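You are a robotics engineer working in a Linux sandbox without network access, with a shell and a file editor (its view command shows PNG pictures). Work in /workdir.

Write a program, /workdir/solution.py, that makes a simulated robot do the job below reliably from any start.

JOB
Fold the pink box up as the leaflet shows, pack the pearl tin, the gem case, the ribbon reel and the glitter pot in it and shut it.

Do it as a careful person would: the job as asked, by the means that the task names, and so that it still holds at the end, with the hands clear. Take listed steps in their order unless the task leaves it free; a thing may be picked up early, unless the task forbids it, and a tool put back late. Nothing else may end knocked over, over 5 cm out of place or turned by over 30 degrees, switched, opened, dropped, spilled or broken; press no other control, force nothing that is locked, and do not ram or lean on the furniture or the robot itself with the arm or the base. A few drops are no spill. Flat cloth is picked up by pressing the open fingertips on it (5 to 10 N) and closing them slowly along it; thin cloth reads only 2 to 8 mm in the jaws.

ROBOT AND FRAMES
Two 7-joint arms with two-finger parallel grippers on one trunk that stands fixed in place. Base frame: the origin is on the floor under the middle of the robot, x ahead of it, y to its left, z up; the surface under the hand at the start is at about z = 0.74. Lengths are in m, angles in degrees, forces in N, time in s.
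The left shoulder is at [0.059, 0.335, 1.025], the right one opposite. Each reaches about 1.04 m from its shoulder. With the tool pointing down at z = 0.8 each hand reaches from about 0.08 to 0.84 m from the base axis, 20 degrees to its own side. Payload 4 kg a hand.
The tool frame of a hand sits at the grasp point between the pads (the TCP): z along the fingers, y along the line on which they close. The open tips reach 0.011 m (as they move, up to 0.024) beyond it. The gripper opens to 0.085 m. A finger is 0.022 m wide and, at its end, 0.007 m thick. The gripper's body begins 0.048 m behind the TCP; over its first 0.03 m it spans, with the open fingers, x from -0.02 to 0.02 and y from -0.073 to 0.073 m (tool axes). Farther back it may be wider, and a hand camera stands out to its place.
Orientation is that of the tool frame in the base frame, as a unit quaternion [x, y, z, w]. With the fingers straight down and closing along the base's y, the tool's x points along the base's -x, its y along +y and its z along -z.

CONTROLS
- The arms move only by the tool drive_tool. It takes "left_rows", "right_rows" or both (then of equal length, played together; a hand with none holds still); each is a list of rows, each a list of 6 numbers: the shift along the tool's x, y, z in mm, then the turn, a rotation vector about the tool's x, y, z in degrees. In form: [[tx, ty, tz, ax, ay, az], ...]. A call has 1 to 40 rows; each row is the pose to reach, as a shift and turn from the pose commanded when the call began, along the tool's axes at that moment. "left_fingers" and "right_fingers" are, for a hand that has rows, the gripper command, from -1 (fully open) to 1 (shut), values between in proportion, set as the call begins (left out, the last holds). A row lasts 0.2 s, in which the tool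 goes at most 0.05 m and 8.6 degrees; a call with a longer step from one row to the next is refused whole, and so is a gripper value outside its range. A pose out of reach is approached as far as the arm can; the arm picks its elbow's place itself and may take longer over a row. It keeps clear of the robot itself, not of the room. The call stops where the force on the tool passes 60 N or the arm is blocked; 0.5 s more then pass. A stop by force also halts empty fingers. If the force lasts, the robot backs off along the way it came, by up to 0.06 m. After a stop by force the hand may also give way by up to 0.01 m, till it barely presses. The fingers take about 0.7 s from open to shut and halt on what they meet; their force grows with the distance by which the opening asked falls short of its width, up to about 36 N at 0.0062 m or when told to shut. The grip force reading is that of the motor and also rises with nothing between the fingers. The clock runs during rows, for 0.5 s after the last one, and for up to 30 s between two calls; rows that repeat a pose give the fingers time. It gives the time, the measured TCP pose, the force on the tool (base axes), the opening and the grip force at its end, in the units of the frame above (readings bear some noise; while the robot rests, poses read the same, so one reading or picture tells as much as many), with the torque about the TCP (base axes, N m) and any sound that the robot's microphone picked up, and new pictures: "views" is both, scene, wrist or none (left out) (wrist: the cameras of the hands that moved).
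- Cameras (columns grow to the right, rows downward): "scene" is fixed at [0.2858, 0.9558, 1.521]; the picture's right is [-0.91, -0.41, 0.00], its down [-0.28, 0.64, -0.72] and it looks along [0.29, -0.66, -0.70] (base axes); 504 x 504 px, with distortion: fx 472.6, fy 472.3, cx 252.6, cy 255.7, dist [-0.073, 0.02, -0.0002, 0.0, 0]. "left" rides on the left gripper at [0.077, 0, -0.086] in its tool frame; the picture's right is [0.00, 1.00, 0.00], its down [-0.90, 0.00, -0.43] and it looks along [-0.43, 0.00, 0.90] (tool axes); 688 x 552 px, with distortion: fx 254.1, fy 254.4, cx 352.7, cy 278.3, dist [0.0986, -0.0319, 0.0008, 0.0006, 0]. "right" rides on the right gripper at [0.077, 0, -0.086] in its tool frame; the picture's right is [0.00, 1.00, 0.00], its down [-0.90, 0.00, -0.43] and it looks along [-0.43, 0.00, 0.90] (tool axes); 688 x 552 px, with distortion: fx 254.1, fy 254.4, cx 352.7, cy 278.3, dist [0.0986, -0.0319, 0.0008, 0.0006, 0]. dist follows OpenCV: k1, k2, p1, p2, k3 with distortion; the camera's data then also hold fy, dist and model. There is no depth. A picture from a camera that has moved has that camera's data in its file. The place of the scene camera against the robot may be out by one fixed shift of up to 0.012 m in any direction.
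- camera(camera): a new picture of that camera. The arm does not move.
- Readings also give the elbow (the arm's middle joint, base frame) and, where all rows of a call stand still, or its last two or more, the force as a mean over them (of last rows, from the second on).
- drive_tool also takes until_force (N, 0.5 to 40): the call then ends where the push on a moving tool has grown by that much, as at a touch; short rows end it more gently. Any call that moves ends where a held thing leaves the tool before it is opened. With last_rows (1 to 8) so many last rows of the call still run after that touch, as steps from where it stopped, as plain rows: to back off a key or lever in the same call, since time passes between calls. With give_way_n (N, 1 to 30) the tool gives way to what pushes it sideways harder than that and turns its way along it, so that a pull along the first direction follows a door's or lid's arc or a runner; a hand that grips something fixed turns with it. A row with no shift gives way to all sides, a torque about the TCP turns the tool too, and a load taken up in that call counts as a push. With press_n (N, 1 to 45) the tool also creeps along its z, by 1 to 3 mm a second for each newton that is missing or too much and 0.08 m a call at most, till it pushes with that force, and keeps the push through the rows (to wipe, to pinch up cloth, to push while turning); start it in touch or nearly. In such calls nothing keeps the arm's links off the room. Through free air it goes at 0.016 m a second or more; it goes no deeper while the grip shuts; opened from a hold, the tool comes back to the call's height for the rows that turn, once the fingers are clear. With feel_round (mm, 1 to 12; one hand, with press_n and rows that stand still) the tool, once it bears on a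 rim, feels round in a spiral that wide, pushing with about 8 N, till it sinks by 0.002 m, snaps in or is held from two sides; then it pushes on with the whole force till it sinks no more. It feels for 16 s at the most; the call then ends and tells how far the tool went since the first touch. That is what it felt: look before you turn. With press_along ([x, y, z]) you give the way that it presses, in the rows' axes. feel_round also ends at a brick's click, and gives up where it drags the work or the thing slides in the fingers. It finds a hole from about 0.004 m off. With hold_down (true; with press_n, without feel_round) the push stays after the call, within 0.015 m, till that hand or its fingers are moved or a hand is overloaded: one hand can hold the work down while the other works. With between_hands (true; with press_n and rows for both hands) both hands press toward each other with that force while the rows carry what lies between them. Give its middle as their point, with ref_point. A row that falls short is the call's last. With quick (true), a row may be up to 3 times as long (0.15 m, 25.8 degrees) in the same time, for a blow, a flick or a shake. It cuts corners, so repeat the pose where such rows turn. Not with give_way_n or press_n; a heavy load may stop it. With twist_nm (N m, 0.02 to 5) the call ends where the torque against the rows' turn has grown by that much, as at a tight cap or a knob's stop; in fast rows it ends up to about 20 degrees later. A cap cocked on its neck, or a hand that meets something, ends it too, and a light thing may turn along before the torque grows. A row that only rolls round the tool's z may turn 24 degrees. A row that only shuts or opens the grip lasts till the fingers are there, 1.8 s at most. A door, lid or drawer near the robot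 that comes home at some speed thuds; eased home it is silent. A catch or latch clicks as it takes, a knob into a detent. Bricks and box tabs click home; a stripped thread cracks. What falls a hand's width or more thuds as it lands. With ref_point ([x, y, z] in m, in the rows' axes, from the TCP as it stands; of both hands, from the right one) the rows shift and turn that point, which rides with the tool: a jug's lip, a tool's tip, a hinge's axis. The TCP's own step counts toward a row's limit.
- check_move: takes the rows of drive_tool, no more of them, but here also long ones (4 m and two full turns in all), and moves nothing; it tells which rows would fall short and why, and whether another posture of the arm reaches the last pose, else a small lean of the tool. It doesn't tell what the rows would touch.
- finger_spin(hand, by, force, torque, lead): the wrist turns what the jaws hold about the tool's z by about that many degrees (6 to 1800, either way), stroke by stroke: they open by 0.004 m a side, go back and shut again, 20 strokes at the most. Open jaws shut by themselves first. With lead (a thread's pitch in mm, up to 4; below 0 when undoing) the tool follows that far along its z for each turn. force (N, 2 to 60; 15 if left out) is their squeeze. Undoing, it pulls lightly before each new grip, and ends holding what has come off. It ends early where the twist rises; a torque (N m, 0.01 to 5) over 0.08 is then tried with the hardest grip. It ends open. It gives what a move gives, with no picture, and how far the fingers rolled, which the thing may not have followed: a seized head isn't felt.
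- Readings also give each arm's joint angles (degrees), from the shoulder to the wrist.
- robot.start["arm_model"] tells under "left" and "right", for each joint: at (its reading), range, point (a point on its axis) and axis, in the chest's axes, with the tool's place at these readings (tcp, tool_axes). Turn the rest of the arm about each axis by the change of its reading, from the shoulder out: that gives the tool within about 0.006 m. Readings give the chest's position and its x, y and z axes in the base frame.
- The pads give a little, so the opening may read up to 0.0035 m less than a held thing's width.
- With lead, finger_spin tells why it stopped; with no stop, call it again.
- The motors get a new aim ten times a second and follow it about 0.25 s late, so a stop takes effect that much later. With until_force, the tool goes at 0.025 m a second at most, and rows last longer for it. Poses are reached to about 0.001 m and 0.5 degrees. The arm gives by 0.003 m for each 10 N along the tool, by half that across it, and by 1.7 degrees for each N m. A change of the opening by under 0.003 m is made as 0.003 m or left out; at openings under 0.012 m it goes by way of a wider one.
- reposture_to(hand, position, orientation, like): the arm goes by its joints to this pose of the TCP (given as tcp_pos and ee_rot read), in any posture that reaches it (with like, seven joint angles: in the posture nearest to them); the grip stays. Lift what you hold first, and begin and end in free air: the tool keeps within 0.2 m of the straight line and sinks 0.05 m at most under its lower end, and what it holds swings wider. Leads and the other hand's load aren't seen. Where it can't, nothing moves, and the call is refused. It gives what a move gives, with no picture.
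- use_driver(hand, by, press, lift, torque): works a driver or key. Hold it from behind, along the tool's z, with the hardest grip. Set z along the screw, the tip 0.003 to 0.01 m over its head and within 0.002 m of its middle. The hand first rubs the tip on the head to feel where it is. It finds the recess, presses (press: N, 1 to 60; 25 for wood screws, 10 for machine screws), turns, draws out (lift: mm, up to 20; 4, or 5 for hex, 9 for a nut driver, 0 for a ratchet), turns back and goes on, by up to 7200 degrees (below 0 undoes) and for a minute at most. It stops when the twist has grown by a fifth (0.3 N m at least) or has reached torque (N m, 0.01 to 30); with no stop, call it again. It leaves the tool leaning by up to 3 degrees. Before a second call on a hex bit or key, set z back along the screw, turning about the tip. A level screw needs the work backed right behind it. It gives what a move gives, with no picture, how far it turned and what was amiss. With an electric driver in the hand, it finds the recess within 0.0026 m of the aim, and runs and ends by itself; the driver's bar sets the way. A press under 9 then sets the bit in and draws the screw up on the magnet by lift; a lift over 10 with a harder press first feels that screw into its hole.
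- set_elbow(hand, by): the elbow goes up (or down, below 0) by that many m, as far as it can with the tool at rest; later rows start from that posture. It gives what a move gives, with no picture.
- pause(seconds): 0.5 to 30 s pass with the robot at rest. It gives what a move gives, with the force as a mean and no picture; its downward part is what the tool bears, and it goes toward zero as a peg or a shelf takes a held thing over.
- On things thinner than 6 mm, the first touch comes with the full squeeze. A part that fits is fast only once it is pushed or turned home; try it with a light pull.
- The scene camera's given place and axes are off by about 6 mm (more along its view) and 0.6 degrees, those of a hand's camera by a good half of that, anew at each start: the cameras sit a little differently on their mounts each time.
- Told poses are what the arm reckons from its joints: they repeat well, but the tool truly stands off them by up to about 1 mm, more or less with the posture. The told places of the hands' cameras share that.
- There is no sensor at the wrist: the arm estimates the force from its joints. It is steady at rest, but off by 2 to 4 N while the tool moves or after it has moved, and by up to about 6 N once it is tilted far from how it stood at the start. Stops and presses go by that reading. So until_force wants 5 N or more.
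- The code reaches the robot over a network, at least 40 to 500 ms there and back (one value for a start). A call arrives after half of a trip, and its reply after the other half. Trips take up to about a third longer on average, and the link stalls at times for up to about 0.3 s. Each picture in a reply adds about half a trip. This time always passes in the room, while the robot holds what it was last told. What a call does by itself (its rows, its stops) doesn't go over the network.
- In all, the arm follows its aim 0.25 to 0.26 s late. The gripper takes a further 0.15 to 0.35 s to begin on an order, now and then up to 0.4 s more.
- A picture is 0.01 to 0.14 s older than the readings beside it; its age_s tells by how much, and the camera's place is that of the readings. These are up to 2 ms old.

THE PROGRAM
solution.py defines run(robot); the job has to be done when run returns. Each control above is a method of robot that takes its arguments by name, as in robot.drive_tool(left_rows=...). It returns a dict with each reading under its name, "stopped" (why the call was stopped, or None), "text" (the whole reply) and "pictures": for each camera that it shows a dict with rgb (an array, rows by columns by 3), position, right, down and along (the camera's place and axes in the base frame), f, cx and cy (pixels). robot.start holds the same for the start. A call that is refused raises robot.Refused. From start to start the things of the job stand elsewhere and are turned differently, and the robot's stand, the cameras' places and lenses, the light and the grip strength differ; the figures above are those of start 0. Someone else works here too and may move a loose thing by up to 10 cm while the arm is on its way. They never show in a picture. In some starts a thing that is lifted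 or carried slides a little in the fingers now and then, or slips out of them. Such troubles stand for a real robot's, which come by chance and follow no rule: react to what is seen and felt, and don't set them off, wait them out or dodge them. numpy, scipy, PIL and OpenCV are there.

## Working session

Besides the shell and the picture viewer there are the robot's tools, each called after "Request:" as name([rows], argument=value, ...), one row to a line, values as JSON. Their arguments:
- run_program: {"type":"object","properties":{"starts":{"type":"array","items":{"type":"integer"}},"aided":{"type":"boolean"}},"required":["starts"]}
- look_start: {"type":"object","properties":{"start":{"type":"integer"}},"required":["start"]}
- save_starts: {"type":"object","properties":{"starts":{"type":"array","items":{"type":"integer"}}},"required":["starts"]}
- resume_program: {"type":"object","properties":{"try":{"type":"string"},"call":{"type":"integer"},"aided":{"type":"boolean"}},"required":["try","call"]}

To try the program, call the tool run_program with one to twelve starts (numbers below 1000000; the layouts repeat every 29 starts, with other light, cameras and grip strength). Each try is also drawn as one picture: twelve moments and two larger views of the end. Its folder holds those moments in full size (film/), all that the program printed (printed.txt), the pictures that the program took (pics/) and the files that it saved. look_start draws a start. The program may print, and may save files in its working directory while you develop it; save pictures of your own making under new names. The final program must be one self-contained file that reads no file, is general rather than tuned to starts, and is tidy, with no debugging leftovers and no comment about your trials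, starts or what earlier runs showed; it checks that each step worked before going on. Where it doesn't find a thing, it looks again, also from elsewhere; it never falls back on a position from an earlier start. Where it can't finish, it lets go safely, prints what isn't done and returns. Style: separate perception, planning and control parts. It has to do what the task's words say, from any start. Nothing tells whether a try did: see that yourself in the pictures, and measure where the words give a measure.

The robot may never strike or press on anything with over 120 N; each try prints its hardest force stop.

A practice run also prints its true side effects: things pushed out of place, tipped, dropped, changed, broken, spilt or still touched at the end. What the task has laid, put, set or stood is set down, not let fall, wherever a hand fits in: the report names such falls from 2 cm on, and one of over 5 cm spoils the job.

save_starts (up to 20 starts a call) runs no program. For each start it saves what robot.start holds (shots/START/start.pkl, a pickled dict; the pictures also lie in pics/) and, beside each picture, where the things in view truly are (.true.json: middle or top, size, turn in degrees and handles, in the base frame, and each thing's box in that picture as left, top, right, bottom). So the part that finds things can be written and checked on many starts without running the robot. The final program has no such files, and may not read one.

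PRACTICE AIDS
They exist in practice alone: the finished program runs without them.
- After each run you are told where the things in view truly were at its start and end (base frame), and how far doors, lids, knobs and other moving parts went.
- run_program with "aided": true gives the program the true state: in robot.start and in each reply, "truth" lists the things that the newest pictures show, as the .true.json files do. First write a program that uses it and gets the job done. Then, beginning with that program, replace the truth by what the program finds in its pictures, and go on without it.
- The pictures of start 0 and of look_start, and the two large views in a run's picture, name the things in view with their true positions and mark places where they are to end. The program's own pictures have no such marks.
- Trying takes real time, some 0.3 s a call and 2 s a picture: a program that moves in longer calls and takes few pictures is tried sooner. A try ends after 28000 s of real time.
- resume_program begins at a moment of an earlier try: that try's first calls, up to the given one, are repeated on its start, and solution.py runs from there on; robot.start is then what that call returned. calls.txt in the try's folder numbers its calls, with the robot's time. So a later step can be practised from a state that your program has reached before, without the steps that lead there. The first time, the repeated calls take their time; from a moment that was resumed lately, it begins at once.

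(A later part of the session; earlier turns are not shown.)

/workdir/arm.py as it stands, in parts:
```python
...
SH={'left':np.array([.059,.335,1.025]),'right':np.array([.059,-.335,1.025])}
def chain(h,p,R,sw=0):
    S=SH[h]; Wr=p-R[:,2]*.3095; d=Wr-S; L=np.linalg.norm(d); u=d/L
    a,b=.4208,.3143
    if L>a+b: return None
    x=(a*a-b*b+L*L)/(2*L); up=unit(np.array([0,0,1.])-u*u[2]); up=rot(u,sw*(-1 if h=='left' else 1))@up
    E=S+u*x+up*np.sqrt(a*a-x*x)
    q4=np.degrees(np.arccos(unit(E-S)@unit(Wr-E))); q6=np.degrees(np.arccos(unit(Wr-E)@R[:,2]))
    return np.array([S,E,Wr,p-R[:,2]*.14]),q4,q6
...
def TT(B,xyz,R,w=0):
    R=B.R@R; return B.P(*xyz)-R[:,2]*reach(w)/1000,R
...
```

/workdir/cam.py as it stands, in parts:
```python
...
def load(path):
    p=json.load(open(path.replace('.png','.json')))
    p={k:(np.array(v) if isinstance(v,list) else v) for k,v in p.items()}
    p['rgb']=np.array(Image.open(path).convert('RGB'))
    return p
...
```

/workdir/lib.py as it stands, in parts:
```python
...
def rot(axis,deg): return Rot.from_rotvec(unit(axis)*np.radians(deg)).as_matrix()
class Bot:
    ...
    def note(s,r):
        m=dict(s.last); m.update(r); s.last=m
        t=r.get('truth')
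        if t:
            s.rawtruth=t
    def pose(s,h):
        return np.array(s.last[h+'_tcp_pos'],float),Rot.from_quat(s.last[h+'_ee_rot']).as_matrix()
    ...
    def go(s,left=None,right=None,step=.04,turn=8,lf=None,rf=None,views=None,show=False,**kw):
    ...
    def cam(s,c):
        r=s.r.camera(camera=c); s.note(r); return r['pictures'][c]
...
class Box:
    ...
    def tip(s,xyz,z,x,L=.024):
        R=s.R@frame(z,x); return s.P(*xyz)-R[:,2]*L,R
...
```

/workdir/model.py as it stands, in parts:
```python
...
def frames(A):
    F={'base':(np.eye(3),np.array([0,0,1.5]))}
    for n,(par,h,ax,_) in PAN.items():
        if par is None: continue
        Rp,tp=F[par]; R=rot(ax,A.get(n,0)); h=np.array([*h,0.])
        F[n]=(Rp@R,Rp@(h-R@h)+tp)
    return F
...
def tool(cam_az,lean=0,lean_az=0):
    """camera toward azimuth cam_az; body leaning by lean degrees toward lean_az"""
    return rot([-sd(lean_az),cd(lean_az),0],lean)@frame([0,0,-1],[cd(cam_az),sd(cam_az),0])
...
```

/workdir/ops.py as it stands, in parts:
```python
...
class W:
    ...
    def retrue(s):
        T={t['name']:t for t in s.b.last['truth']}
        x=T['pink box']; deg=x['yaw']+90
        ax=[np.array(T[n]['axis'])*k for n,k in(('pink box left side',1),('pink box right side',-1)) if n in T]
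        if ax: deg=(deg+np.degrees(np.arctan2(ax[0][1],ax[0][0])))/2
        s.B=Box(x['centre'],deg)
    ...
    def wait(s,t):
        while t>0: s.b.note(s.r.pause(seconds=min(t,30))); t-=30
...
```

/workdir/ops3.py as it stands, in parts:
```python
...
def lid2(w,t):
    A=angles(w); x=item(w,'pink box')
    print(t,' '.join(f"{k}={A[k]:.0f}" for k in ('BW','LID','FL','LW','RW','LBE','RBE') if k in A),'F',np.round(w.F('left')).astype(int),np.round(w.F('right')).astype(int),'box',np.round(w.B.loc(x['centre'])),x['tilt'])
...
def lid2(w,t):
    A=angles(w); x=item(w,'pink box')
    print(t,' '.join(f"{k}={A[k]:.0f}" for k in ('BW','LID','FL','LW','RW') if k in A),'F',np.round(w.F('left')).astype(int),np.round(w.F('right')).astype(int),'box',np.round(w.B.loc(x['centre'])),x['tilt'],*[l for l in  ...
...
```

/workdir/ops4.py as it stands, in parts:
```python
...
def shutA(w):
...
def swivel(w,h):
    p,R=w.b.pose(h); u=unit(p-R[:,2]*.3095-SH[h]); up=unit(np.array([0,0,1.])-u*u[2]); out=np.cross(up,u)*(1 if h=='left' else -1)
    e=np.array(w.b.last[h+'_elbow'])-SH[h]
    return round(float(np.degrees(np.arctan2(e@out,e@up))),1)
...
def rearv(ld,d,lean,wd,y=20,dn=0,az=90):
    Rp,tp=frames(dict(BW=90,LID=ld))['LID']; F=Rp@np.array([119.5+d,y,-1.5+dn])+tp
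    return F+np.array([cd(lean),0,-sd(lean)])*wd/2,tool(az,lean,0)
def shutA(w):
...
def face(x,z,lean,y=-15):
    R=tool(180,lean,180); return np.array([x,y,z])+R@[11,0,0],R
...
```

View /workdir/runs/055_start9/film.png

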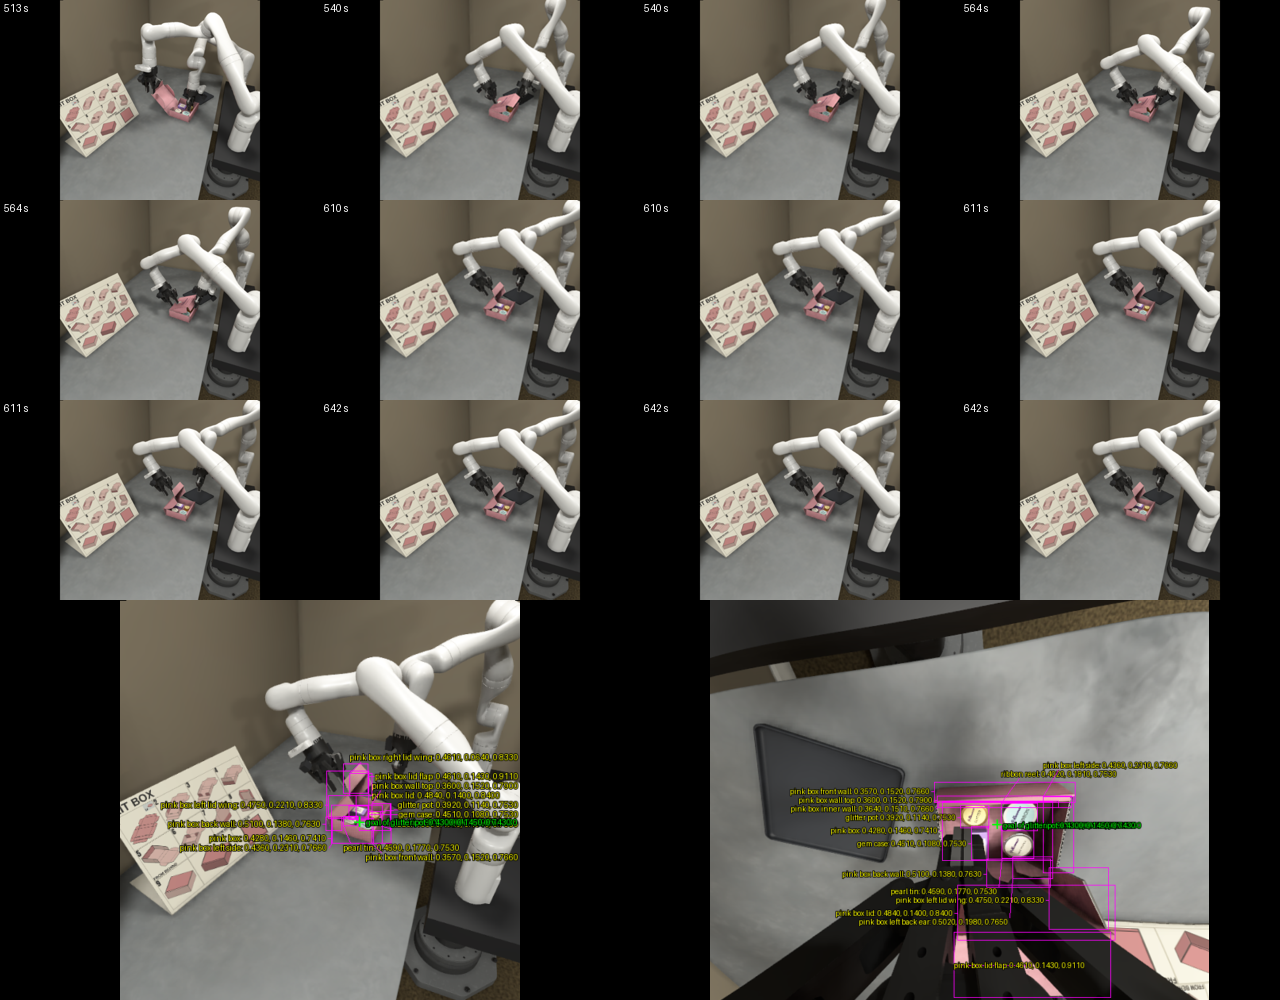

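```bash
cd /workdir && cat >> ops4.py <<'E'
from scipy.optimize import least_squares
def fk(m,q):
    R=np.eye(3); t=np.zeros(3); E=None
    for i,(a,p,d) in enumerate(zip(m['axis'],m['point'],np.asarray(q)-m['at'])):
        if i==3: E=R@p+t
        Q=rot(a,d); t=R@(p-Q@p)+t; R=R@Q
    return R@m['tcp']+t,R@np.array(m['tool_axes']).T,E
import pickle
AM=pickle.load(open('/workdir/shots/9/start.pkl','rb'))['arm_model']
from arm import chain
def ik(h,p,R,sw):
    m=AM[h]; E=chain(h,p,R,sw)[0][1]; C=np.array([0,0,1.0247]); d=E-SH[h]
    def res(q):
        a,b,e=fk(m,q); return np.r_[(a+C-p)*10,Rot.from_matrix(b@R.T).as_rotvec()*3,(e+C-E)*2]
    best=min((least_squares(res,[np.degrees(np.arctan2(d[1],d[0])),50,0,80,0,60,q7]) for q7 in(-120,0,120)),key=lambda s:s.cost)
    return (best.x+180)%360-180
def pose_to(w,h,xyz,R,sw):
    p,R=w.T(h,xyz,R); q=ik(h,p,R,sw); t=w.b.last['time']
    r=w.r.reposture_to(hand=h,position=list(p),orientation=list(Rot.from_matrix(R).as_quat()),like=list(q)); w.b.note(r); w.b.cmd[h]=(p,R)
    print('repost',h,np.round(q),np.round(r[h+'_joint angles']),swivel(w,h),round(r['time']-t,1),np.round((w.b.pose(h)[0]-p)*1000,1))
def edgept(ld,fl,lean,r=28,y=-15,dn=0):
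    R=tool(180,lean,180); Rp,tp=frames(dict(BW=90,LID=ld,FL=fl))['FL']
    return Rp@np.array([252.7+r,y,-1.5+dn])+tp+R@[11,0,0],R
def shutB(w):
    P='left'; H='right'
    V=lambda ld,dn=2:rearv(ld,31.5,39,42,dn=dn)
    w.go(P,[V(64)],step=.01); lid2(w,64)
    p,R=edgept(64,50,0)
    w.go(H,[(p+[-20,-80,30],R),(p+[0,0,25],R)]); w.go(H,[(p,R)],step=.006); lid2(w,'at')
    for ld,fl,ln,dn in((64,62,0,1),(64,75,0,1),(64,88,3,2),(64,100,6,3),(65,112,8,3),(69,110,8,3),(73,107,8,3),(76.5,103,8,3)):
        w.b.go(right=w.T(H,*edgept(ld,fl,ln,dn=dn)),left=w.T(P,*V(ld,2+dn)),step=.004); lid2(w,(ld,fl))
    print(w.tip(H),swivel(w,'left'),swivel(w,'right'))
    w.b.cam('scene')
    p,R=edgept(76.5,103,8)
    w.go(H,[(p+[-10,0,1],R),(p+[-25,0,10],R),(p+[-25,0,50],R)],step=.008); lid2(w,'off')
    w.go(H,[face(-35,100,0)]); w.b.go(right=w.T(H,*face(-38,48,0)),left=w.T(P,*V(90,1)),step=.005); lid2(w,'press')
    c,R=V(90)
    w.go(P,[(c-R[:,2]*40,R),(c-R[:,2]*40+[0,40,80],R)],step=.02); lid2(w,'left off')
    w.go(H,[face(-38,70,0),face(-100,140,0,-120)],step=.015); lid2(w,'free'); w.wait(30); w.b.cam('scene'); lid2(w,'free');w.wait(30); w.b.cam('scene'); lid2(w,'free')
E
cat > solution.py <<'E'
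import sys; sys.path.insert(0,'/workdir')
from ops4 import *
def run(robot):
    w=W(robot); w.retrue()
    pose_to(w,'left',(170,150,260),tool(0),25); pose_to(w,'right',(-62,-110,160),tool(215,28,255),15)
    shutA(w); print(swivel(w,'left'),swivel(w,'right')); shutB(w)
E
python - <<'E'
from ops4 import *
B=Box((.405,.146),-8)
from arm import TT
for h,a in(('left',((170,150,260),tool(0))),('right',((-62,-110,160),tool(215,28,255)))):
    for sw in(-25,0,25): print(h,sw,np.round(ik(h,*TT(B,*a),sw)),chain(h,*TT(B,*a),sw)[0][1])
E
```

```text
left -25 [ 27.  36.  40.  67. -22.  85.  18.] [0.2846 0.2255 1.3629]
left 0 [ 7. 33.  1. 66. -1. 82.  2.] [0.2854 0.3079 1.3787]
left 25 [-12.  37. -36.  65.  21.  84. -13.] [0.3041 0.3881 1.3629]
right -25 [  98.   24.   66.  126.  -69.   37. -137.] [ 0.0425 -0.1576  1.4062]
right 0 [  50.   14.    3.  125.  -35.   17. -170.] [ 0.1308 -0.2533  1.4315]
right 25 [  3.  26. -59. 123.  49.  21. 110.] [ 0.2371 -0.3287  1.4062]
```

Request:
resume_program(try="050_start9", call=208, aided=true)

```text
start 9: the program ran to its end; ended at 644 s after 35 calls; force stops 0; side effects: none; picture: runs/056_start9/film.png
truly, at the start (base frame, m): pink box middle [0.382, 0.194, 0.741], turned -94.0 degrees; pearl tin middle [0.371, -0.152, 0.754], turned 153.0 degrees; pink box inside top [0.383, 0.194, 0.743], turned -94.0 degrees; gem case middle [0.296, -0.114, 0.754], turned 153.0 degrees; ribbon reel middle [0.409, -0.078, 0.754], turned 153.0 degrees; glitter pot middle [0.335, -0.039, 0.754], turned 153.0 degrees; pink box back wall middle [0.477, 0.187, 0.741], turned to -0.0 degrees (shut 90.0, open 0.0); pink box left back ear middle [0.484, 0.298, 0.741], turned to 0.0 degrees (shut 90.0, open 0.0);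 pink box lid middle [0.567, 0.181, 0.741], turned to 0.0 degrees (shut 90.0, open 0.0); pink box left lid wing middle [0.577, 0.281, 0.741], turned to 0.0 degrees (shut 90.0, open 0.0); pink box left side middle [0.389, 0.304, 0.741], turned to 0.0 degrees (shut 90.0, open 0.0); pink box right back ear middle [0.469, 0.077, 0.741], turned to 0.0 degrees (shut 90.0, open 0.0); pink box right lid wing middle [0.564, 0.081, 0.741], turned to 0.0 degrees (shut 90.0, open 0.0); pink box lid flap middle [0.653, 0.175, 0.741], turned to 0.0 degrees (shut 90.0, open 0.0); pink box right side middle [0.374, 0.083, 0.741], turned to 0.0 degrees (shut 90.0, open 0.0); supplies tray middle [0.353, -0.096, 0.745], turned 153.0 degrees
truly, at the end (base frame, m): pink box middle [0.404, 0.149, 0.741], turned -96.0 degrees; pearl tin middle [0.435, 0.18, 0.753], turned 155.0 degrees; pink box inside top [0.406, 0.149, 0.743], turned -96.0 degrees; gem case middle [0.427, 0.111, 0.753], turned 174.0 degrees; ribbon reel middle [0.379, 0.186, 0.753], turned 155.0 degrees; glitter pot middle [0.368, 0.118, 0.753], turned 155.0 degrees; pink box left back ear middle [0.477, 0.201, 0.765], turned to 92.6 degrees (shut 90.0, open 0.0); pink box back wall middle [0.476, 0.142, 0.766], turned to 87.7 degrees (shut 90.0, open 0.0); pink box lid middle [0.411, 0.149, 0.788], turned to 93.3 degrees (shut 90.0, open 0.0); pink box left lid wing middle [0.417, 0.228, 0.77], turned to 98.2 degrees (shut 90.0, open 0.0); pink box wall top middle [0.336, 0.157, 0.79], turned to 86.7 degrees (shut 90.0, open 0.0); pink box left side middle [0.413, 0.235, 0.766], turned to 91.1 degrees (shut 90.0, open 0.0); pink box right side middle [0.395, 0.064, 0.766], turned to 91.5 degrees (shut 90.0, open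 0.0); pink box right lid wing middle [0.4, 0.071, 0.771], turned to 102.8 degrees (shut 90.0, open 0.0); pink box front wall middle [0.333, 0.157, 0.766], turned to 89.4 degrees (shut 90.0, open 0.0); pink box inner wall middle [0.34, 0.156, 0.766], turned to 92.4 degrees (shut 90.0, open 0.0)
truly, parts that move: pink box back wall turns from 90 (shut) to 0 (open) degrees: -0 at the start, -0 to 90.8 on the way, 87.7 at the end; pink box left back ear turns from 90 (shut) to 0 (open) degrees: 0 at the start, 0 to 96.5 on the way, 92.6 at the end; pink box lid turns from 90 (shut) to 0 (open) degrees: 0 at the start, 0 to 93.3 on the way, 93.3 at the end; pink box left lid wing turns from 90 (shut) to 0 (open) degrees: 0 at the start, 0 to 98.3 on the way, 98.2 at the end; pink box left side turns from 90 (shut) to 0 (open) degrees: 0 at the start, 0 to 91.2 on the way, 91.1 at the end; pink box right back ear turns from 90 (shut) to 0 (open) degrees: 0 at the start, 0 to 97.8 on the way, 93.1 at the end; pink box right lid wing turns from 90 (shut) to 0 (open) degrees: 0 at the start, 0 to 102.9 on the way, 102.8 at the end; pink box lid flap turns from 90 (shut) to 0 (open) degrees: 0 at the start, 0 to 107.5 on the way, 86.4 at the end
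repost left [-12.  37. -36.  65.  21.  84. -13.] [-10.  37. -33.  65.  19.  84. -12.] 22.6 6.0 [0.4 0.1 0.2]
repost right [ 16.  20. -41. 124.  22.  15. 135.] [ 16.  20. -40. 124.  21.  14. 136.] 14.5 3.9 [ 0.  -0.3 -0.5]
up BW=86 LID=6 FL=50 LW=98 RW=103 F [0 0 1] [-2 -5 19] box [1. 1. 1.] 0
58 BW=91 LID=57 LW=98 RW=103 F [-2  0  6] [-2 -5 19] box [1. 1. 1.] 0
turned BW=91 LID=56 LW=98 RW=103 F [0 0 4] [-2 -6 19] box [-0.  2.  1.] 0
open BW=91 LID=55 LW=98 RW=103 F [0 2 3] [-2 -5 19] box [-1.  3.  1.] 0
vee BW=91 LID=54 LW=98 RW=103 F [-1  2  4] [-1 -5 19] box [-1.  3.  1.] 0
rel BW=91 LID=55 FL=49 LW=98 RW=103 F [-1  2  4] [0 0 1] box [-2.  4.  1.] 0
7.2 6.1
64 BW=91 LID=61 FL=49 LW=98 RW=103 F [0 1 3] [ 0 -2  0] box [-2.  4.  1.] 0
at BW=91 LID=62 FL=52 LW=98 F [-1  1  3] [-1 -1  1] box [-2.  4.  1.] 0
(64, 62) BW=91 LID=65 FL=60 LW=98 F [0 0 2] [0 0 1] box [-2.  4.  1.] 0
(64, 75) BW=90 LID=65 FL=72 LW=98 RW=103 F [1 1 2] [-3 -1  1] box [-2.  4.  1.] 0
(64, 88) BW=90 LID=66 FL=84 LW=98 RW=103 F [2 1 3] [-4 -2  1] box [-2.  4.  1.] 0
(64, 100) BW=88 LID=67 FL=97 LW=98 RW=103 F [2 1 5] [-3  0 -1] box [-2.  4.  1.] 0
(65, 112) BW=86 LID=70 FL=107 LW=98 RW=103 F [3 1 6] [-3 -2 -1] box [-1.  3.  1.] 0
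(69, 110) BW=87 LID=74 FL=108 LW=98 RW=103 F [3 0 6] [-3  1 -2] box [-1.  3.  1.] 0
(73, 107) BW=88 LID=76 FL=106 LW=98 RW=103 F [3 0 6] [-3 -1 -2] box [-1.  3.  1.] 0
(76.5, 103) BW=90 LID=79 FL=106 LW=98 RW=103 F [2 0 6] [-3 -3  0] box [-1.  3.  1.] 0
[-68.647  -16.0527  51.351 ] 6.7 8.1
off BW=90 LID=78 FL=97 LW=98 F [1 0 6] [ 1 -1 -1] box [-1.  3.  1.] 0
press BW=88 LID=93 FL=87 RW=103 F [-2  1  2] [ 0 -2  0] box [-1.  3.  1.] 0
left off BW=88 LID=93 FL=86 LW=98 RW=103 F [-1  0  0] [ 0 -1  0] box [-1.  3.  1.] 0
free BW=88 LID=93 LW=98 RW=103 F [-1 -1  0] [ 1 -1  0] box [-1.  3.  1.] 0
free BW=88 LID=93 LW=98 RW=103 F [-1 -1  0] [ 1 -1  0] box [-1.  3.  1.] 0
free BW=88 LID=93 LW=98 RW=103 F [-2 -1  0] [ 1 -1  0] box [-1.  3.  1.] 0
```

View /workdir/runs/056_start9/film.png

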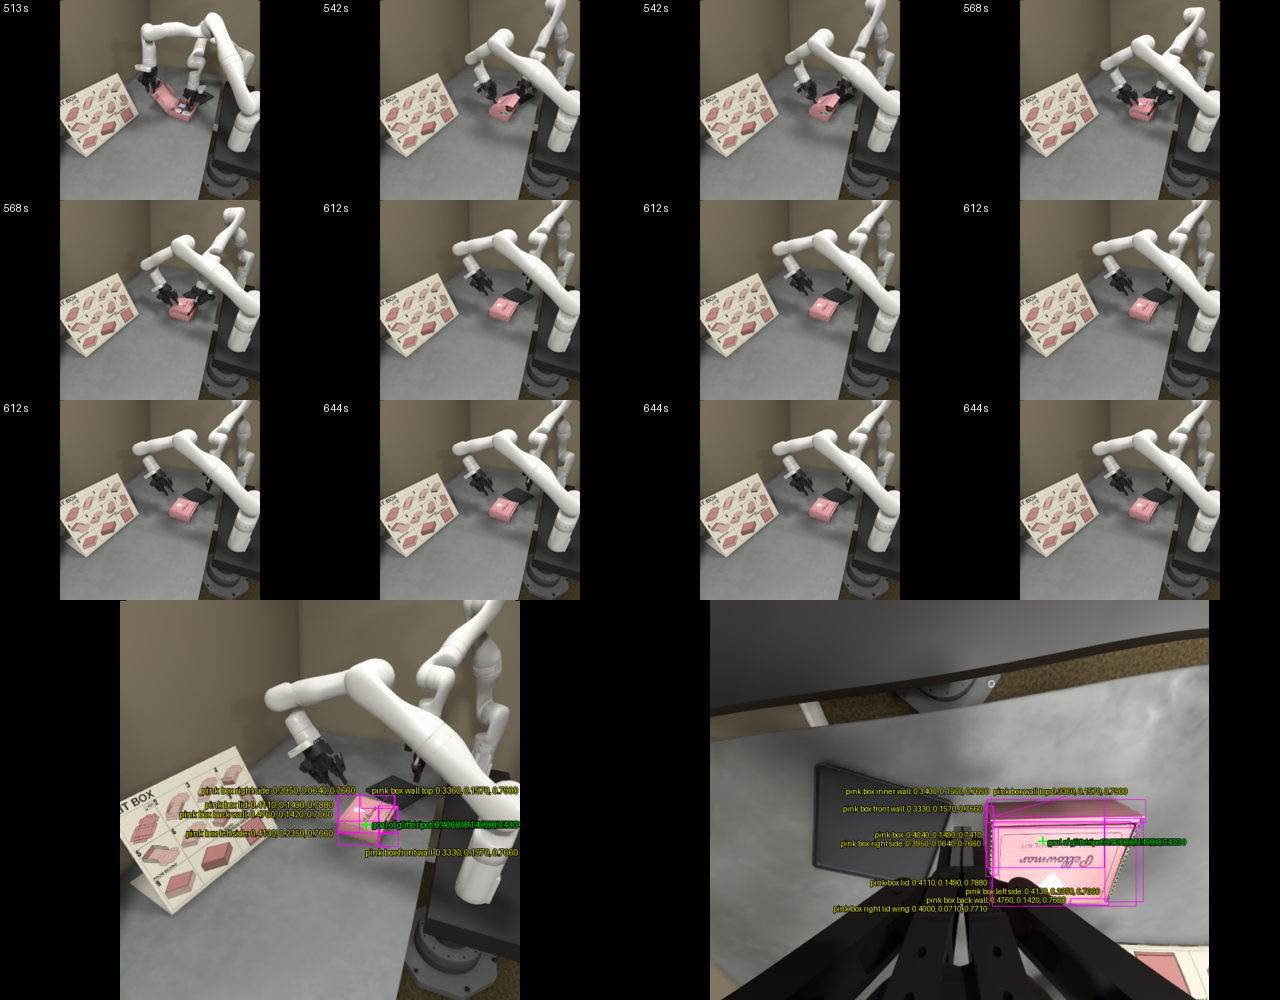

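```bash
cd /workdir && cat summ.py; python summ.py; cat runs/056_start9/printed.txt | wc; ls shots/9 shots/9/pics; python -c "
import json;print(json.load(open('shots/9/pics/000_scene.true.json'))[:3] if True else 0)" | cut -c1-1500
```

```text
import json,pickle,numpy as np
for s in range(29):
    d=pickle.load(open(f'shots/{s}/start.pkl','rb'))
    T={}
    for c in ('scene','left','right'):
        for t in json.load(open(f'shots/{s}/pics/000_{c}.true.json'))['things']: T[t['name']]=t
    b=T['pink box']
    its=[n for n in ('pearl tin','gem case','ribbon reel','glitter pot') if n in T]
    c=np.mean([T[n]['centre'] for n in its],0)
    print(s,b['centre'],b['size'][:2],'dir',b['yaw']+90,'tray',np.round(c[:2],3),T[its[0]]['yaw'],len(its), 'L',d['left_tcp_pos'],'R',d['right_tcp_pos'], np.round(d['pictures']['scene']['position'],2),[n for n in T if not n.startswith('pink') and n not in ('pearl tin','gem case','ribbon reel','glitter pot','supplies tray')])
0 [0.52, 0.167, 0.741] [0.173, 0.143] dir 13.0 tray [ 0.524 -0.124] -8.0 4 L [0.5128, 0.1796, 1.0357] R [0.5031, -0.2052, 0.9945] [0.29 0.96 1.52] []
1 [0.53, 0.141, 0.741] [0.173, 0.143] dir 78.0 tray [ 0.587 -0.188] 71.0 4 L [0.4997, 0.2132, 0.997] R [0.4874, -0.2402, 1.0044] [0.23 0.95 1.48] []
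2 [0.565, 0.209, 0.742] [0.173, 0.143] dir -38.0 tray [ 0.523 -0.079] -68.0 4 L [0.4897, 0.2362, 1.0068] R [0.4412, -0.1303, 1.0641] [-0.11 -0.21  1.42] []
3 [0.473, 0.016, 0.741] [0.173, 0.143] dir 4.0 tray [ 0.444 -0.242] 172.0 4 L [0.3754, 0.0171, 1.0577] R [0.5012, -0.3774, 1.0387] [0.1  0.79 1.55] []
4 [0.52, 0.155, 0.741] [0.173, 0.143] dir -32.0 tray [ 0.388 -0.125] -52.0 4 L [0.5142, 0.1755, 1.0411] R [0.4624, -0.286, 1.0591] [0.33 0.83 1.65] []
5 [0.474, 0.222, 0.741] [0.173, 0.143] dir -32.0 tray [ 0.381 -0.066] -56.0 4 L [0.4786, 0.2573, 1.0158] R [0.5109, -0.185, 1.0379] [0.04 0.87 1.49] []
6 [0.459, 0.12, 0.741] [0.173, 0.143] dir -9.0 tray [ 0.456 -0.157] 137.0 4 L [0.5315, 0.1117, 1.0055] R [0.5514, -0.2991, 0.9794] [0.18 0.79 1.54] []
7 [0.381, 0.155, 0.741] [0.173, 0.143] dir 12.0 tray [ 0.471 -0.166] 160.0 4 L [0.5271, 0.1326, 1.023] R [0.4688, -0.2747, 1.0426] [-0.17 -0.23  1.55] []
8 [0.498, 0.17, 0.741] [0.173, 0.143] dir 125.0 tray [ 0.484 -0.136] 0.0 4 L [0.5197, 0.1593, 1.0386] R [0.495, -0.2242, 1.0567] [0.21 0.81 1.4 ] []
9 [0.382, 0.194, 0.741] [0.173, 0.143] dir -4.0 tray [ 0.353 -0.096] 153.0 4 L [0.491, 0.2325, 1.006] R [0.5011, -0.2108, 1.0178] [0.22 1.05 1.44] []
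10 [0.401, 0.259, 0.741] [0.173, 0.143] dir 9.0 tray [ 0.404 -0.051] -130.0 4 L [0.4704, 0.2723, 1.0387] R [0.538, -0.0791, 0.9754] [0.24 1.   1.6 ] []
11 [0.508, 0.093, 0.741] [0.173, 0.143] dir -30.0 tray [ 0.463 -0.193] 21.0 4 L [0.4487, 0.0998, 1.0456] R [0.4534, -0.2994, 1.0813] [0.11 0.93 1.42] []
12 [0.414, 0.136, 0.741] [0.173, 0.143] dir -20.0 tray [ 0.467 -0.155] -117.0 4 L [0.5126, 0.1801, 1.0404] R [0.4577, -0.2944, 1.046] [-0.01 -0.44  1.5 ] []
13 [0.527, 0.104, 0.741] [0.173, 0.143] dir 24.0 tray [ 0.526 -0.196] -152.0 4 L [0.5198, 0.1603, 1.0343] R [0.4575, -0.2934, 1.0786] [0.23 0.85 1.55] []
14 [0.478, 0.159, 0.741] [0.173, 0.143] dir -2.0 tray [ 0.45  -0.086] -104.0 4 L [0.502, 0.2086, 1.0139] R [0.4207, -0.185, 1.0784] [0.3  0.92 1.61] []
15 [0.532, 0.23, 0.741] [0.173, 0.143] dir -16.0 tray [ 0.424 -0.078] -80.0 4 L [0.5192, 0.3519, 0.9988] R [0.5199, -0.1583, 0.9976] [0.26 0.8  1.71] []
16 [0.494, 0.212, 0.741] [0.173, 0.143] dir 120.0 tray [ 0.458 -0.138] 10.0 4 L [0.4936, 0.2272, 1.0528] R [0.4974, -0.219, 1.0514] [0.14 0.76 1.69] []
17 [0.4, 0.143, 0.741] [0.173, 0.143] dir 3.0 tray [ 0.354 -0.12 ] -89.0 4 L [0.4411, 0.128, 1.0662] R [0.5128, -0.1798, 1.0443] [-0.02 -0.23  1.67] []
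18 [0.456, 0.265, 0.741] [0.173, 0.143] dir 51.0 tray [ 0.377 -0.015] -85.0 4 L [0.4997, 0.3255, 1.0165] R [0.4497, -0.0982, 1.0577] [0.25 1.14 1.56] []
19 [0.432, 0.195, 0.741] [0.173, 0.143] dir -30.0 tray [ 0.322 -0.122] 16.0 4 L [0.506, 0.1981, 1.0271] R [0.5207, -0.1549, 0.9811] [0.3  0.94 1.54] []
20 [0.524, 0.235, 0.741] [0.173, 0.143] dir -46.0 tray [ 0.485 -0.116] 121.0 4 L [0.505, 0.2026, 0.9888] R [0.4377, -0.1414, 1.067] [0.26 0.99 1.43] []
21 [0.442, 0.052, 0.742] [0.173, 0.143] dir 118.0 tray [ 0.362 -0.204] -120.0 4 L [0.53, 0.1174, 1.001] R [0.4499, -0.3832, 1.0596] [0.13 0.82 1.41] []
22 [0.374, 0.134, 0.741] [0.173, 0.143] dir -12.0 tray [ 0.448 -0.24 ] 89.0 4 L [0.4443, 0.1182, 1.0366] R [0.4765, -0.2618, 1.0402] [0.25 0.92 1.54] []
23 [0.5, 0.104, 0.741] [0.173, 0.143] dir -20.0 tray [ 0.428 -0.193] 31.0 4 L [0.4459, 0.1114, 1.0643] R [0.4902, -0.235, 0.984] [-0.    0.89  1.44] []
24 [0.571, 0.126, 0.741] [0.173, 0.143] dir 130.0 tray [ 0.477 -0.215] -110.0 4 L [0.4349, 0.1488, 1.0561] R [0.5081, -0.2826, 1.0046] [0.05 1.28 2.19] []
25 [0.46, 0.168, 0.741] [0.173, 0.143] dir 143.0 tray [ 0.452 -0.172] -12.0 4 L [0.5069, 0.1951, 1.0] R [0.4689, -0.275, 1.076] [-0.03  0.85  1.41] []
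26 [0.412, 0.062, 0.741] [0.173, 0.143] dir -13.0 tray [ 0.306 -0.198] -171.0 4 L [0.4562, 0.0562, 1.0074] R [0.4312, -0.3313, 1.0548] [-0.34  1.34  2.07] []
27 [0.419, 0.163, 0.741] [0.173, 0.143] dir -27.0 tray [ 0.436 -0.199] 165.0 4 L [0.4467, 0.1074, 1.0677] R [0.4842, -0.327, 0.9987] [0.13 0.78 1.57] []
28 [0.489, 0.061, 0.741] [0.173, 0.143] dir -31.0 tray [ 0.348 -0.188] -170.0 4 L [0.4436, 0.1245, 1.0497] R [0.4942, -0.386, 1.0032] [-0.19  0.96  2.29] []
     26     454    1967
shots/9:
pics
start.pkl

shots/9/pics:
000_left.json
000_left.png
000_left.true.json
000_right.json
000_right.png
000_right.true.json
000_scene.json
000_scene.png
000_scene.true.jsonTraceback (most recent call last):
  File "<string>", line 2, in <module>
    import json;print(json.load(open('shots/9/pics/000_scene.true.json'))[:3] if True else 0)
                      ~~~~~~~~~~~~~~~~~~~~~~~~~~~~~~~~~~~~~~~~~~~~~~~~~~~^^^^
KeyError: slice(None, 3, None)
```

View /workdir/tmp/top.png

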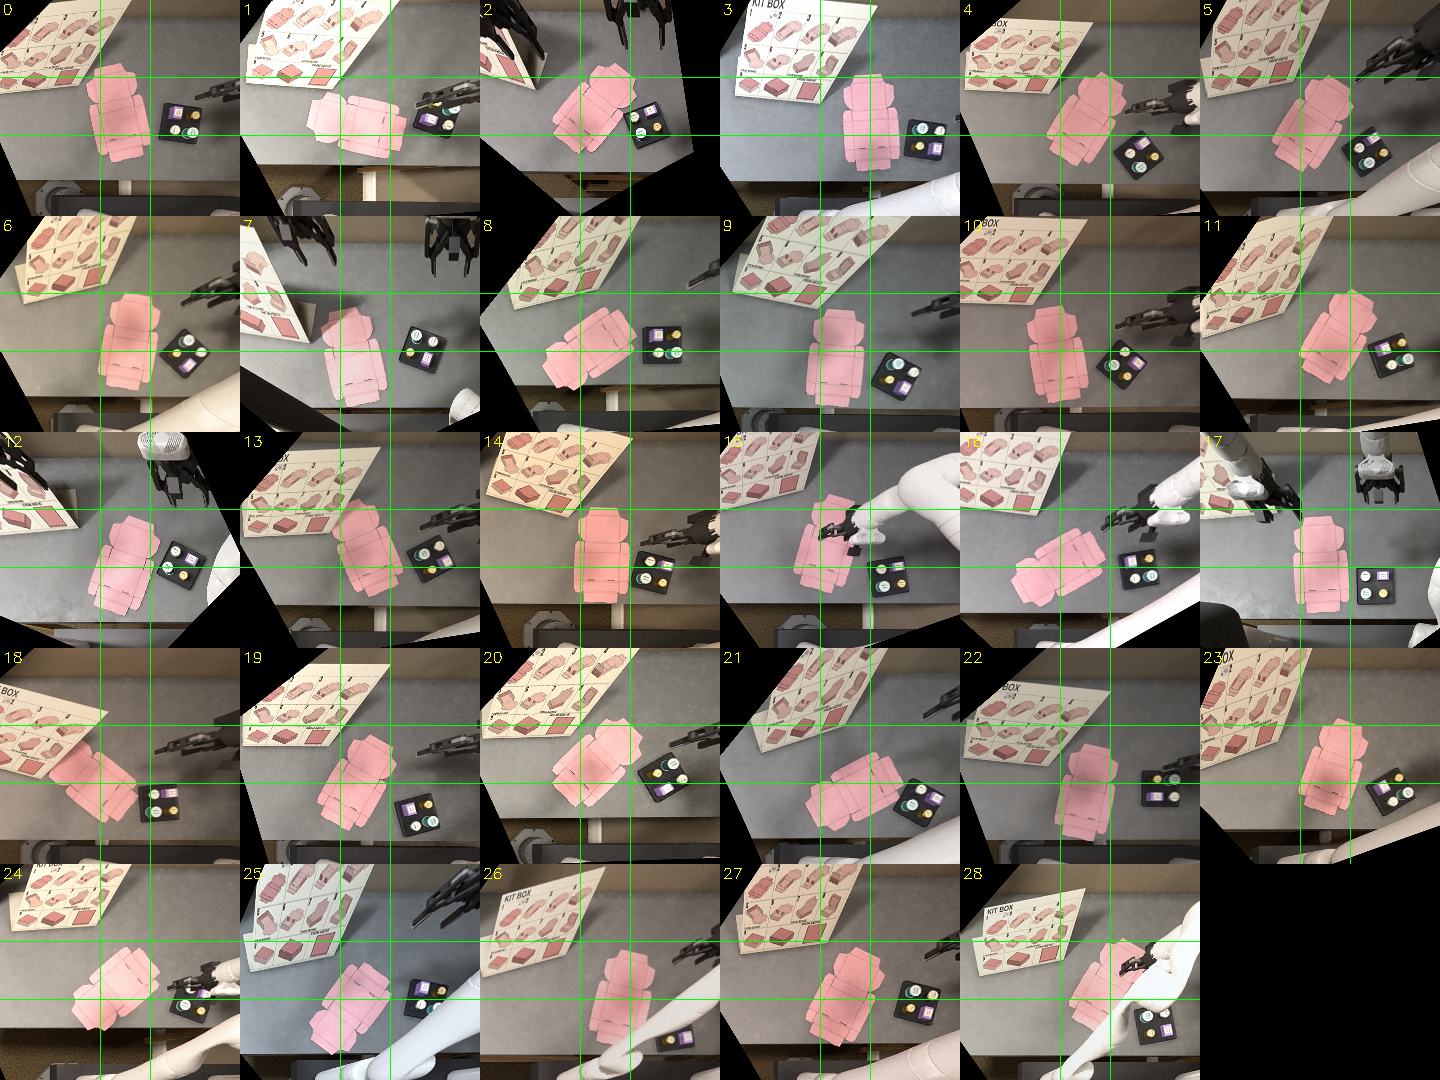

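```bash
cd /workdir && cp ops4.py tmp/ops4_good.py && python - <<'E'
from PIL import Image
import numpy as np
ims=[np.array(Image.open(f'shots/{s}/pics/000_{c}.png').convert('RGB').resize((458,368))) for s in(7,18,25) for c in('left','right')]
Image.fromarray(np.vstack([np.hstack(ims[0::2]),np.hstack(ims[1::2])])).save('tmp/v.png')
import pickle,json
d=pickle.load(open('shots/7/start.pkl','rb')); print(d.keys()); print({k:v for k,v in d['pictures']['left'].items() if k!='rgb'})
print(json.load(open('shots/7/pics/000_left.true.json'))['things'][:1])
print({t['name'] for s in range(29) for c in('left','right','scene') for t in json.load(open(f'shots/{s}/pics/000_{c}.true.json'))['things']})
E
```

```text
dict_keys(['stopped', 'text', 'time', 'left_tcp_pos', 'left_ee_rot', 'left_ft_force', 'left_ft_torque', 'left_grip_width', 'left_grasp_force', 'left_joint angles', 'left_elbow', 'right_tcp_pos', 'right_ee_rot', 'right_ft_force', 'right_ft_torque', 'right_grip_width', 'right_grasp_force', 'right_joint angles', 'right_elbow', 'chest position', 'chest axes', 'pictures', 'arm_model'])
{'position': array([0.45  , 0.132 , 1.1088]), 'right': array([-0.0016,  1.    ,  0.0018]), 'down': array([9.028e-01, 7.000e-04, 4.302e-01]), 'along': array([ 0.4302,  0.0024, -0.9028]), 'f': 254.1, 'cx': 352.7, 'cy': 278.3, 'fy': 254.4, 'dist': array([ 0.0986, -0.0319,  0.0008,  0.0006,  0.    ]), 'model': 'radial', 'age_s': 0.048}
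[{'name': 'pink box', 'centre': [0.381, 0.155, 0.741], 'size': [0.173, 0.143, 0.003], 'yaw': -78.0, 'tilt': 0, 'foot_top_z': [0.74, 0.743], 'box': [274, -38, 457, 171]}]
{'pink box left side', 'gem case', 'pink box back wall', 'pink box right front ear', 'pink box left lid wing', 'pink box left front ear', 'glitter pot', 'pink box wall top', 'pink box inside', 'pink box lid flap', 'pearl tin', 'pink box', 'pink box right lid wing', 'ribbon reel', 'pink box right side', 'pink box left back ear', 'pink box right back ear', 'pink box lid', 'supplies tray', 'pink box front wall', 'pink box inner wall'}
```

View /workdir/tmp/v.png

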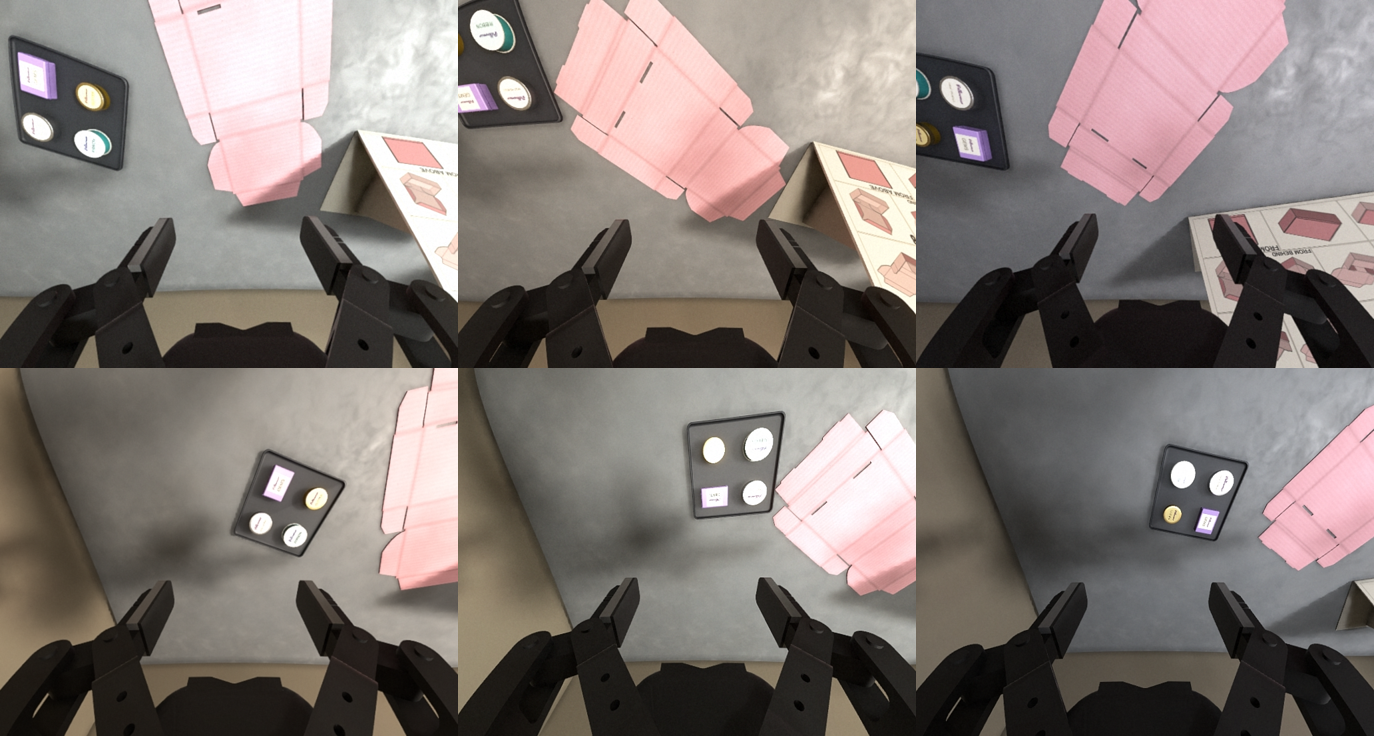

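```bash
cd /workdir && cat > solution.py <<'E'
import sys; sys.path.insert(0,'/workdir')
from ops4 import *
def pose(w):
    T={t['name']:t for t in w.b.last['truth']}
    P=[];Q=[]
    for k,v in SHORT.items():
        if 'pink box '+k in T and v in('LS','RS','BW','LID','FL','FW'):
            P.append({'LS':(0,110.7),'RS':(0,-110.7),'BW':(95.5,0),'LID':(186,0),'FL':(272.3,0),'FW':(-95.5,0)}[v]); Q.append(T['pink box '+k]['centre'][:2])
    if 'pink box' in T: P.append((0,0)); Q.append(T['pink box']['centre'][:2])
    p=np.array(P)@[1,1j]/1000; q=np.array(Q)@[1,1j]
    a=np.angle(np.sum((q-q.mean())*np.conj(p-p.mean()))); c=q.mean()-p.mean()*np.exp(1j*a)
    return Box((c.real,c.imag),np.degrees(a))
def run(robot):
    w=W(robot); b=w.b; w.B=B=pose(w); c=B.P(59,0,0); c[0]=min(c[0],.55)
    at=lambda x,y,z,R:(np.array([x,y,z]),R)
    PK={'left':(.33,.5,1.06),'right':(.35,-.35,1.06)}
    b.go(left=at(*c[:2],1.1,tool(180)),right=at(*PK['right'],tool(180)),lf=1,rf=1); w.w={'left':0,'right':0}
    for h,azs in(('left',(180,270,360,450)),('right',(180,90,0,-90))):
        for a,z in zip(azs,(1.1,1.0,1.1,1.0)):
            b.go(**{h:at(*c[:2],z,tool(a))},views='wrist')
        b.go(**{h:at(*PK[h],tool(a))})
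    b.go(left=at(c[0]-.05,c[1]+.1,.96,tool(90,25,90)),right=at(c[0]-.05,c[1]-.1,.96,tool(-90,25,-90)),views='both')
    print('sw',swivel(w,'left'),swivel(w,'right'))
    def rep(tag,want):
        b.cam('scene'); N=pose(w); print(tag,'want',want,'got',np.round(w.B.loc(N.o)[:2]),round((N.deg-w.B.deg+180)%360-180,1)); w.B=N
    b.go(right=at(*PK['right'],tool(-90)))
    for d,th,z,step in(((0,0),-25,1,.015),((0,0),25,-1,.04),((-30,0),0,1,.015),((30,0),0,-1,.04)):
        R=w.B.R.T@tool(90); w.go('left',[((40,0,60),R),((40,0,z),R)],w=84); F=w.F('left')
        Q=rot([0,0,1],th); w.go('left',[((40+d[0],d[1],z),Q@R)],step=step,turn=step*200); w.go('left',[((40+d[0],d[1],100),Q@R)])
        want=np.array([40,0,0])-Q@[40,0,0]+[*d,0]; rep(f'one {F[2]:.0f}N',(np.round(want[:2]),th))
    w.go('left',[((40,0,150),R)],w=0)
    for th,z,step in((-25,1.5,.015),(25,0,.04)):
        s=1 if sd(w.B.deg)>0 else -1
        pts=dict(left=np.array([40+s*100,0,0]),right=np.array([40-s*100,0,0])) if abs(sd(w.B.deg))>.7 else dict(left=np.array([40,60*np.sign(cd(w.B.deg)),0]),right=np.array([40,-60*np.sign(cd(w.B.deg)),0]))
        RR=dict(left=w.B.R.T@tool(90,12,90),right=w.B.R.T@tool(-90,12,-90))
        f=lambda h,t,z:w.T(h,rot([0,0,1],t)@(pts[h]-[40,0,0])+[40,0,z],RR[h])
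        b.go(**{h:[f(h,0,80),f(h,0,z+2)] for h in pts}); F=w.F('left')[2],w.F('right')[2]
        b.go(**{h:[f(h,t,z+2) for t in np.linspace(0,th,5)[1:]] for h in pts},step=step); b.go(**{h:f(h,th,100) for h in pts})
        rep(f'two {F}',(np.round(np.array([40,0,0])-rot([0,0,1],th)@[40,0,0])[:2],th))
    print('time',b.last['time'])
E
```

```text
(no output)
```

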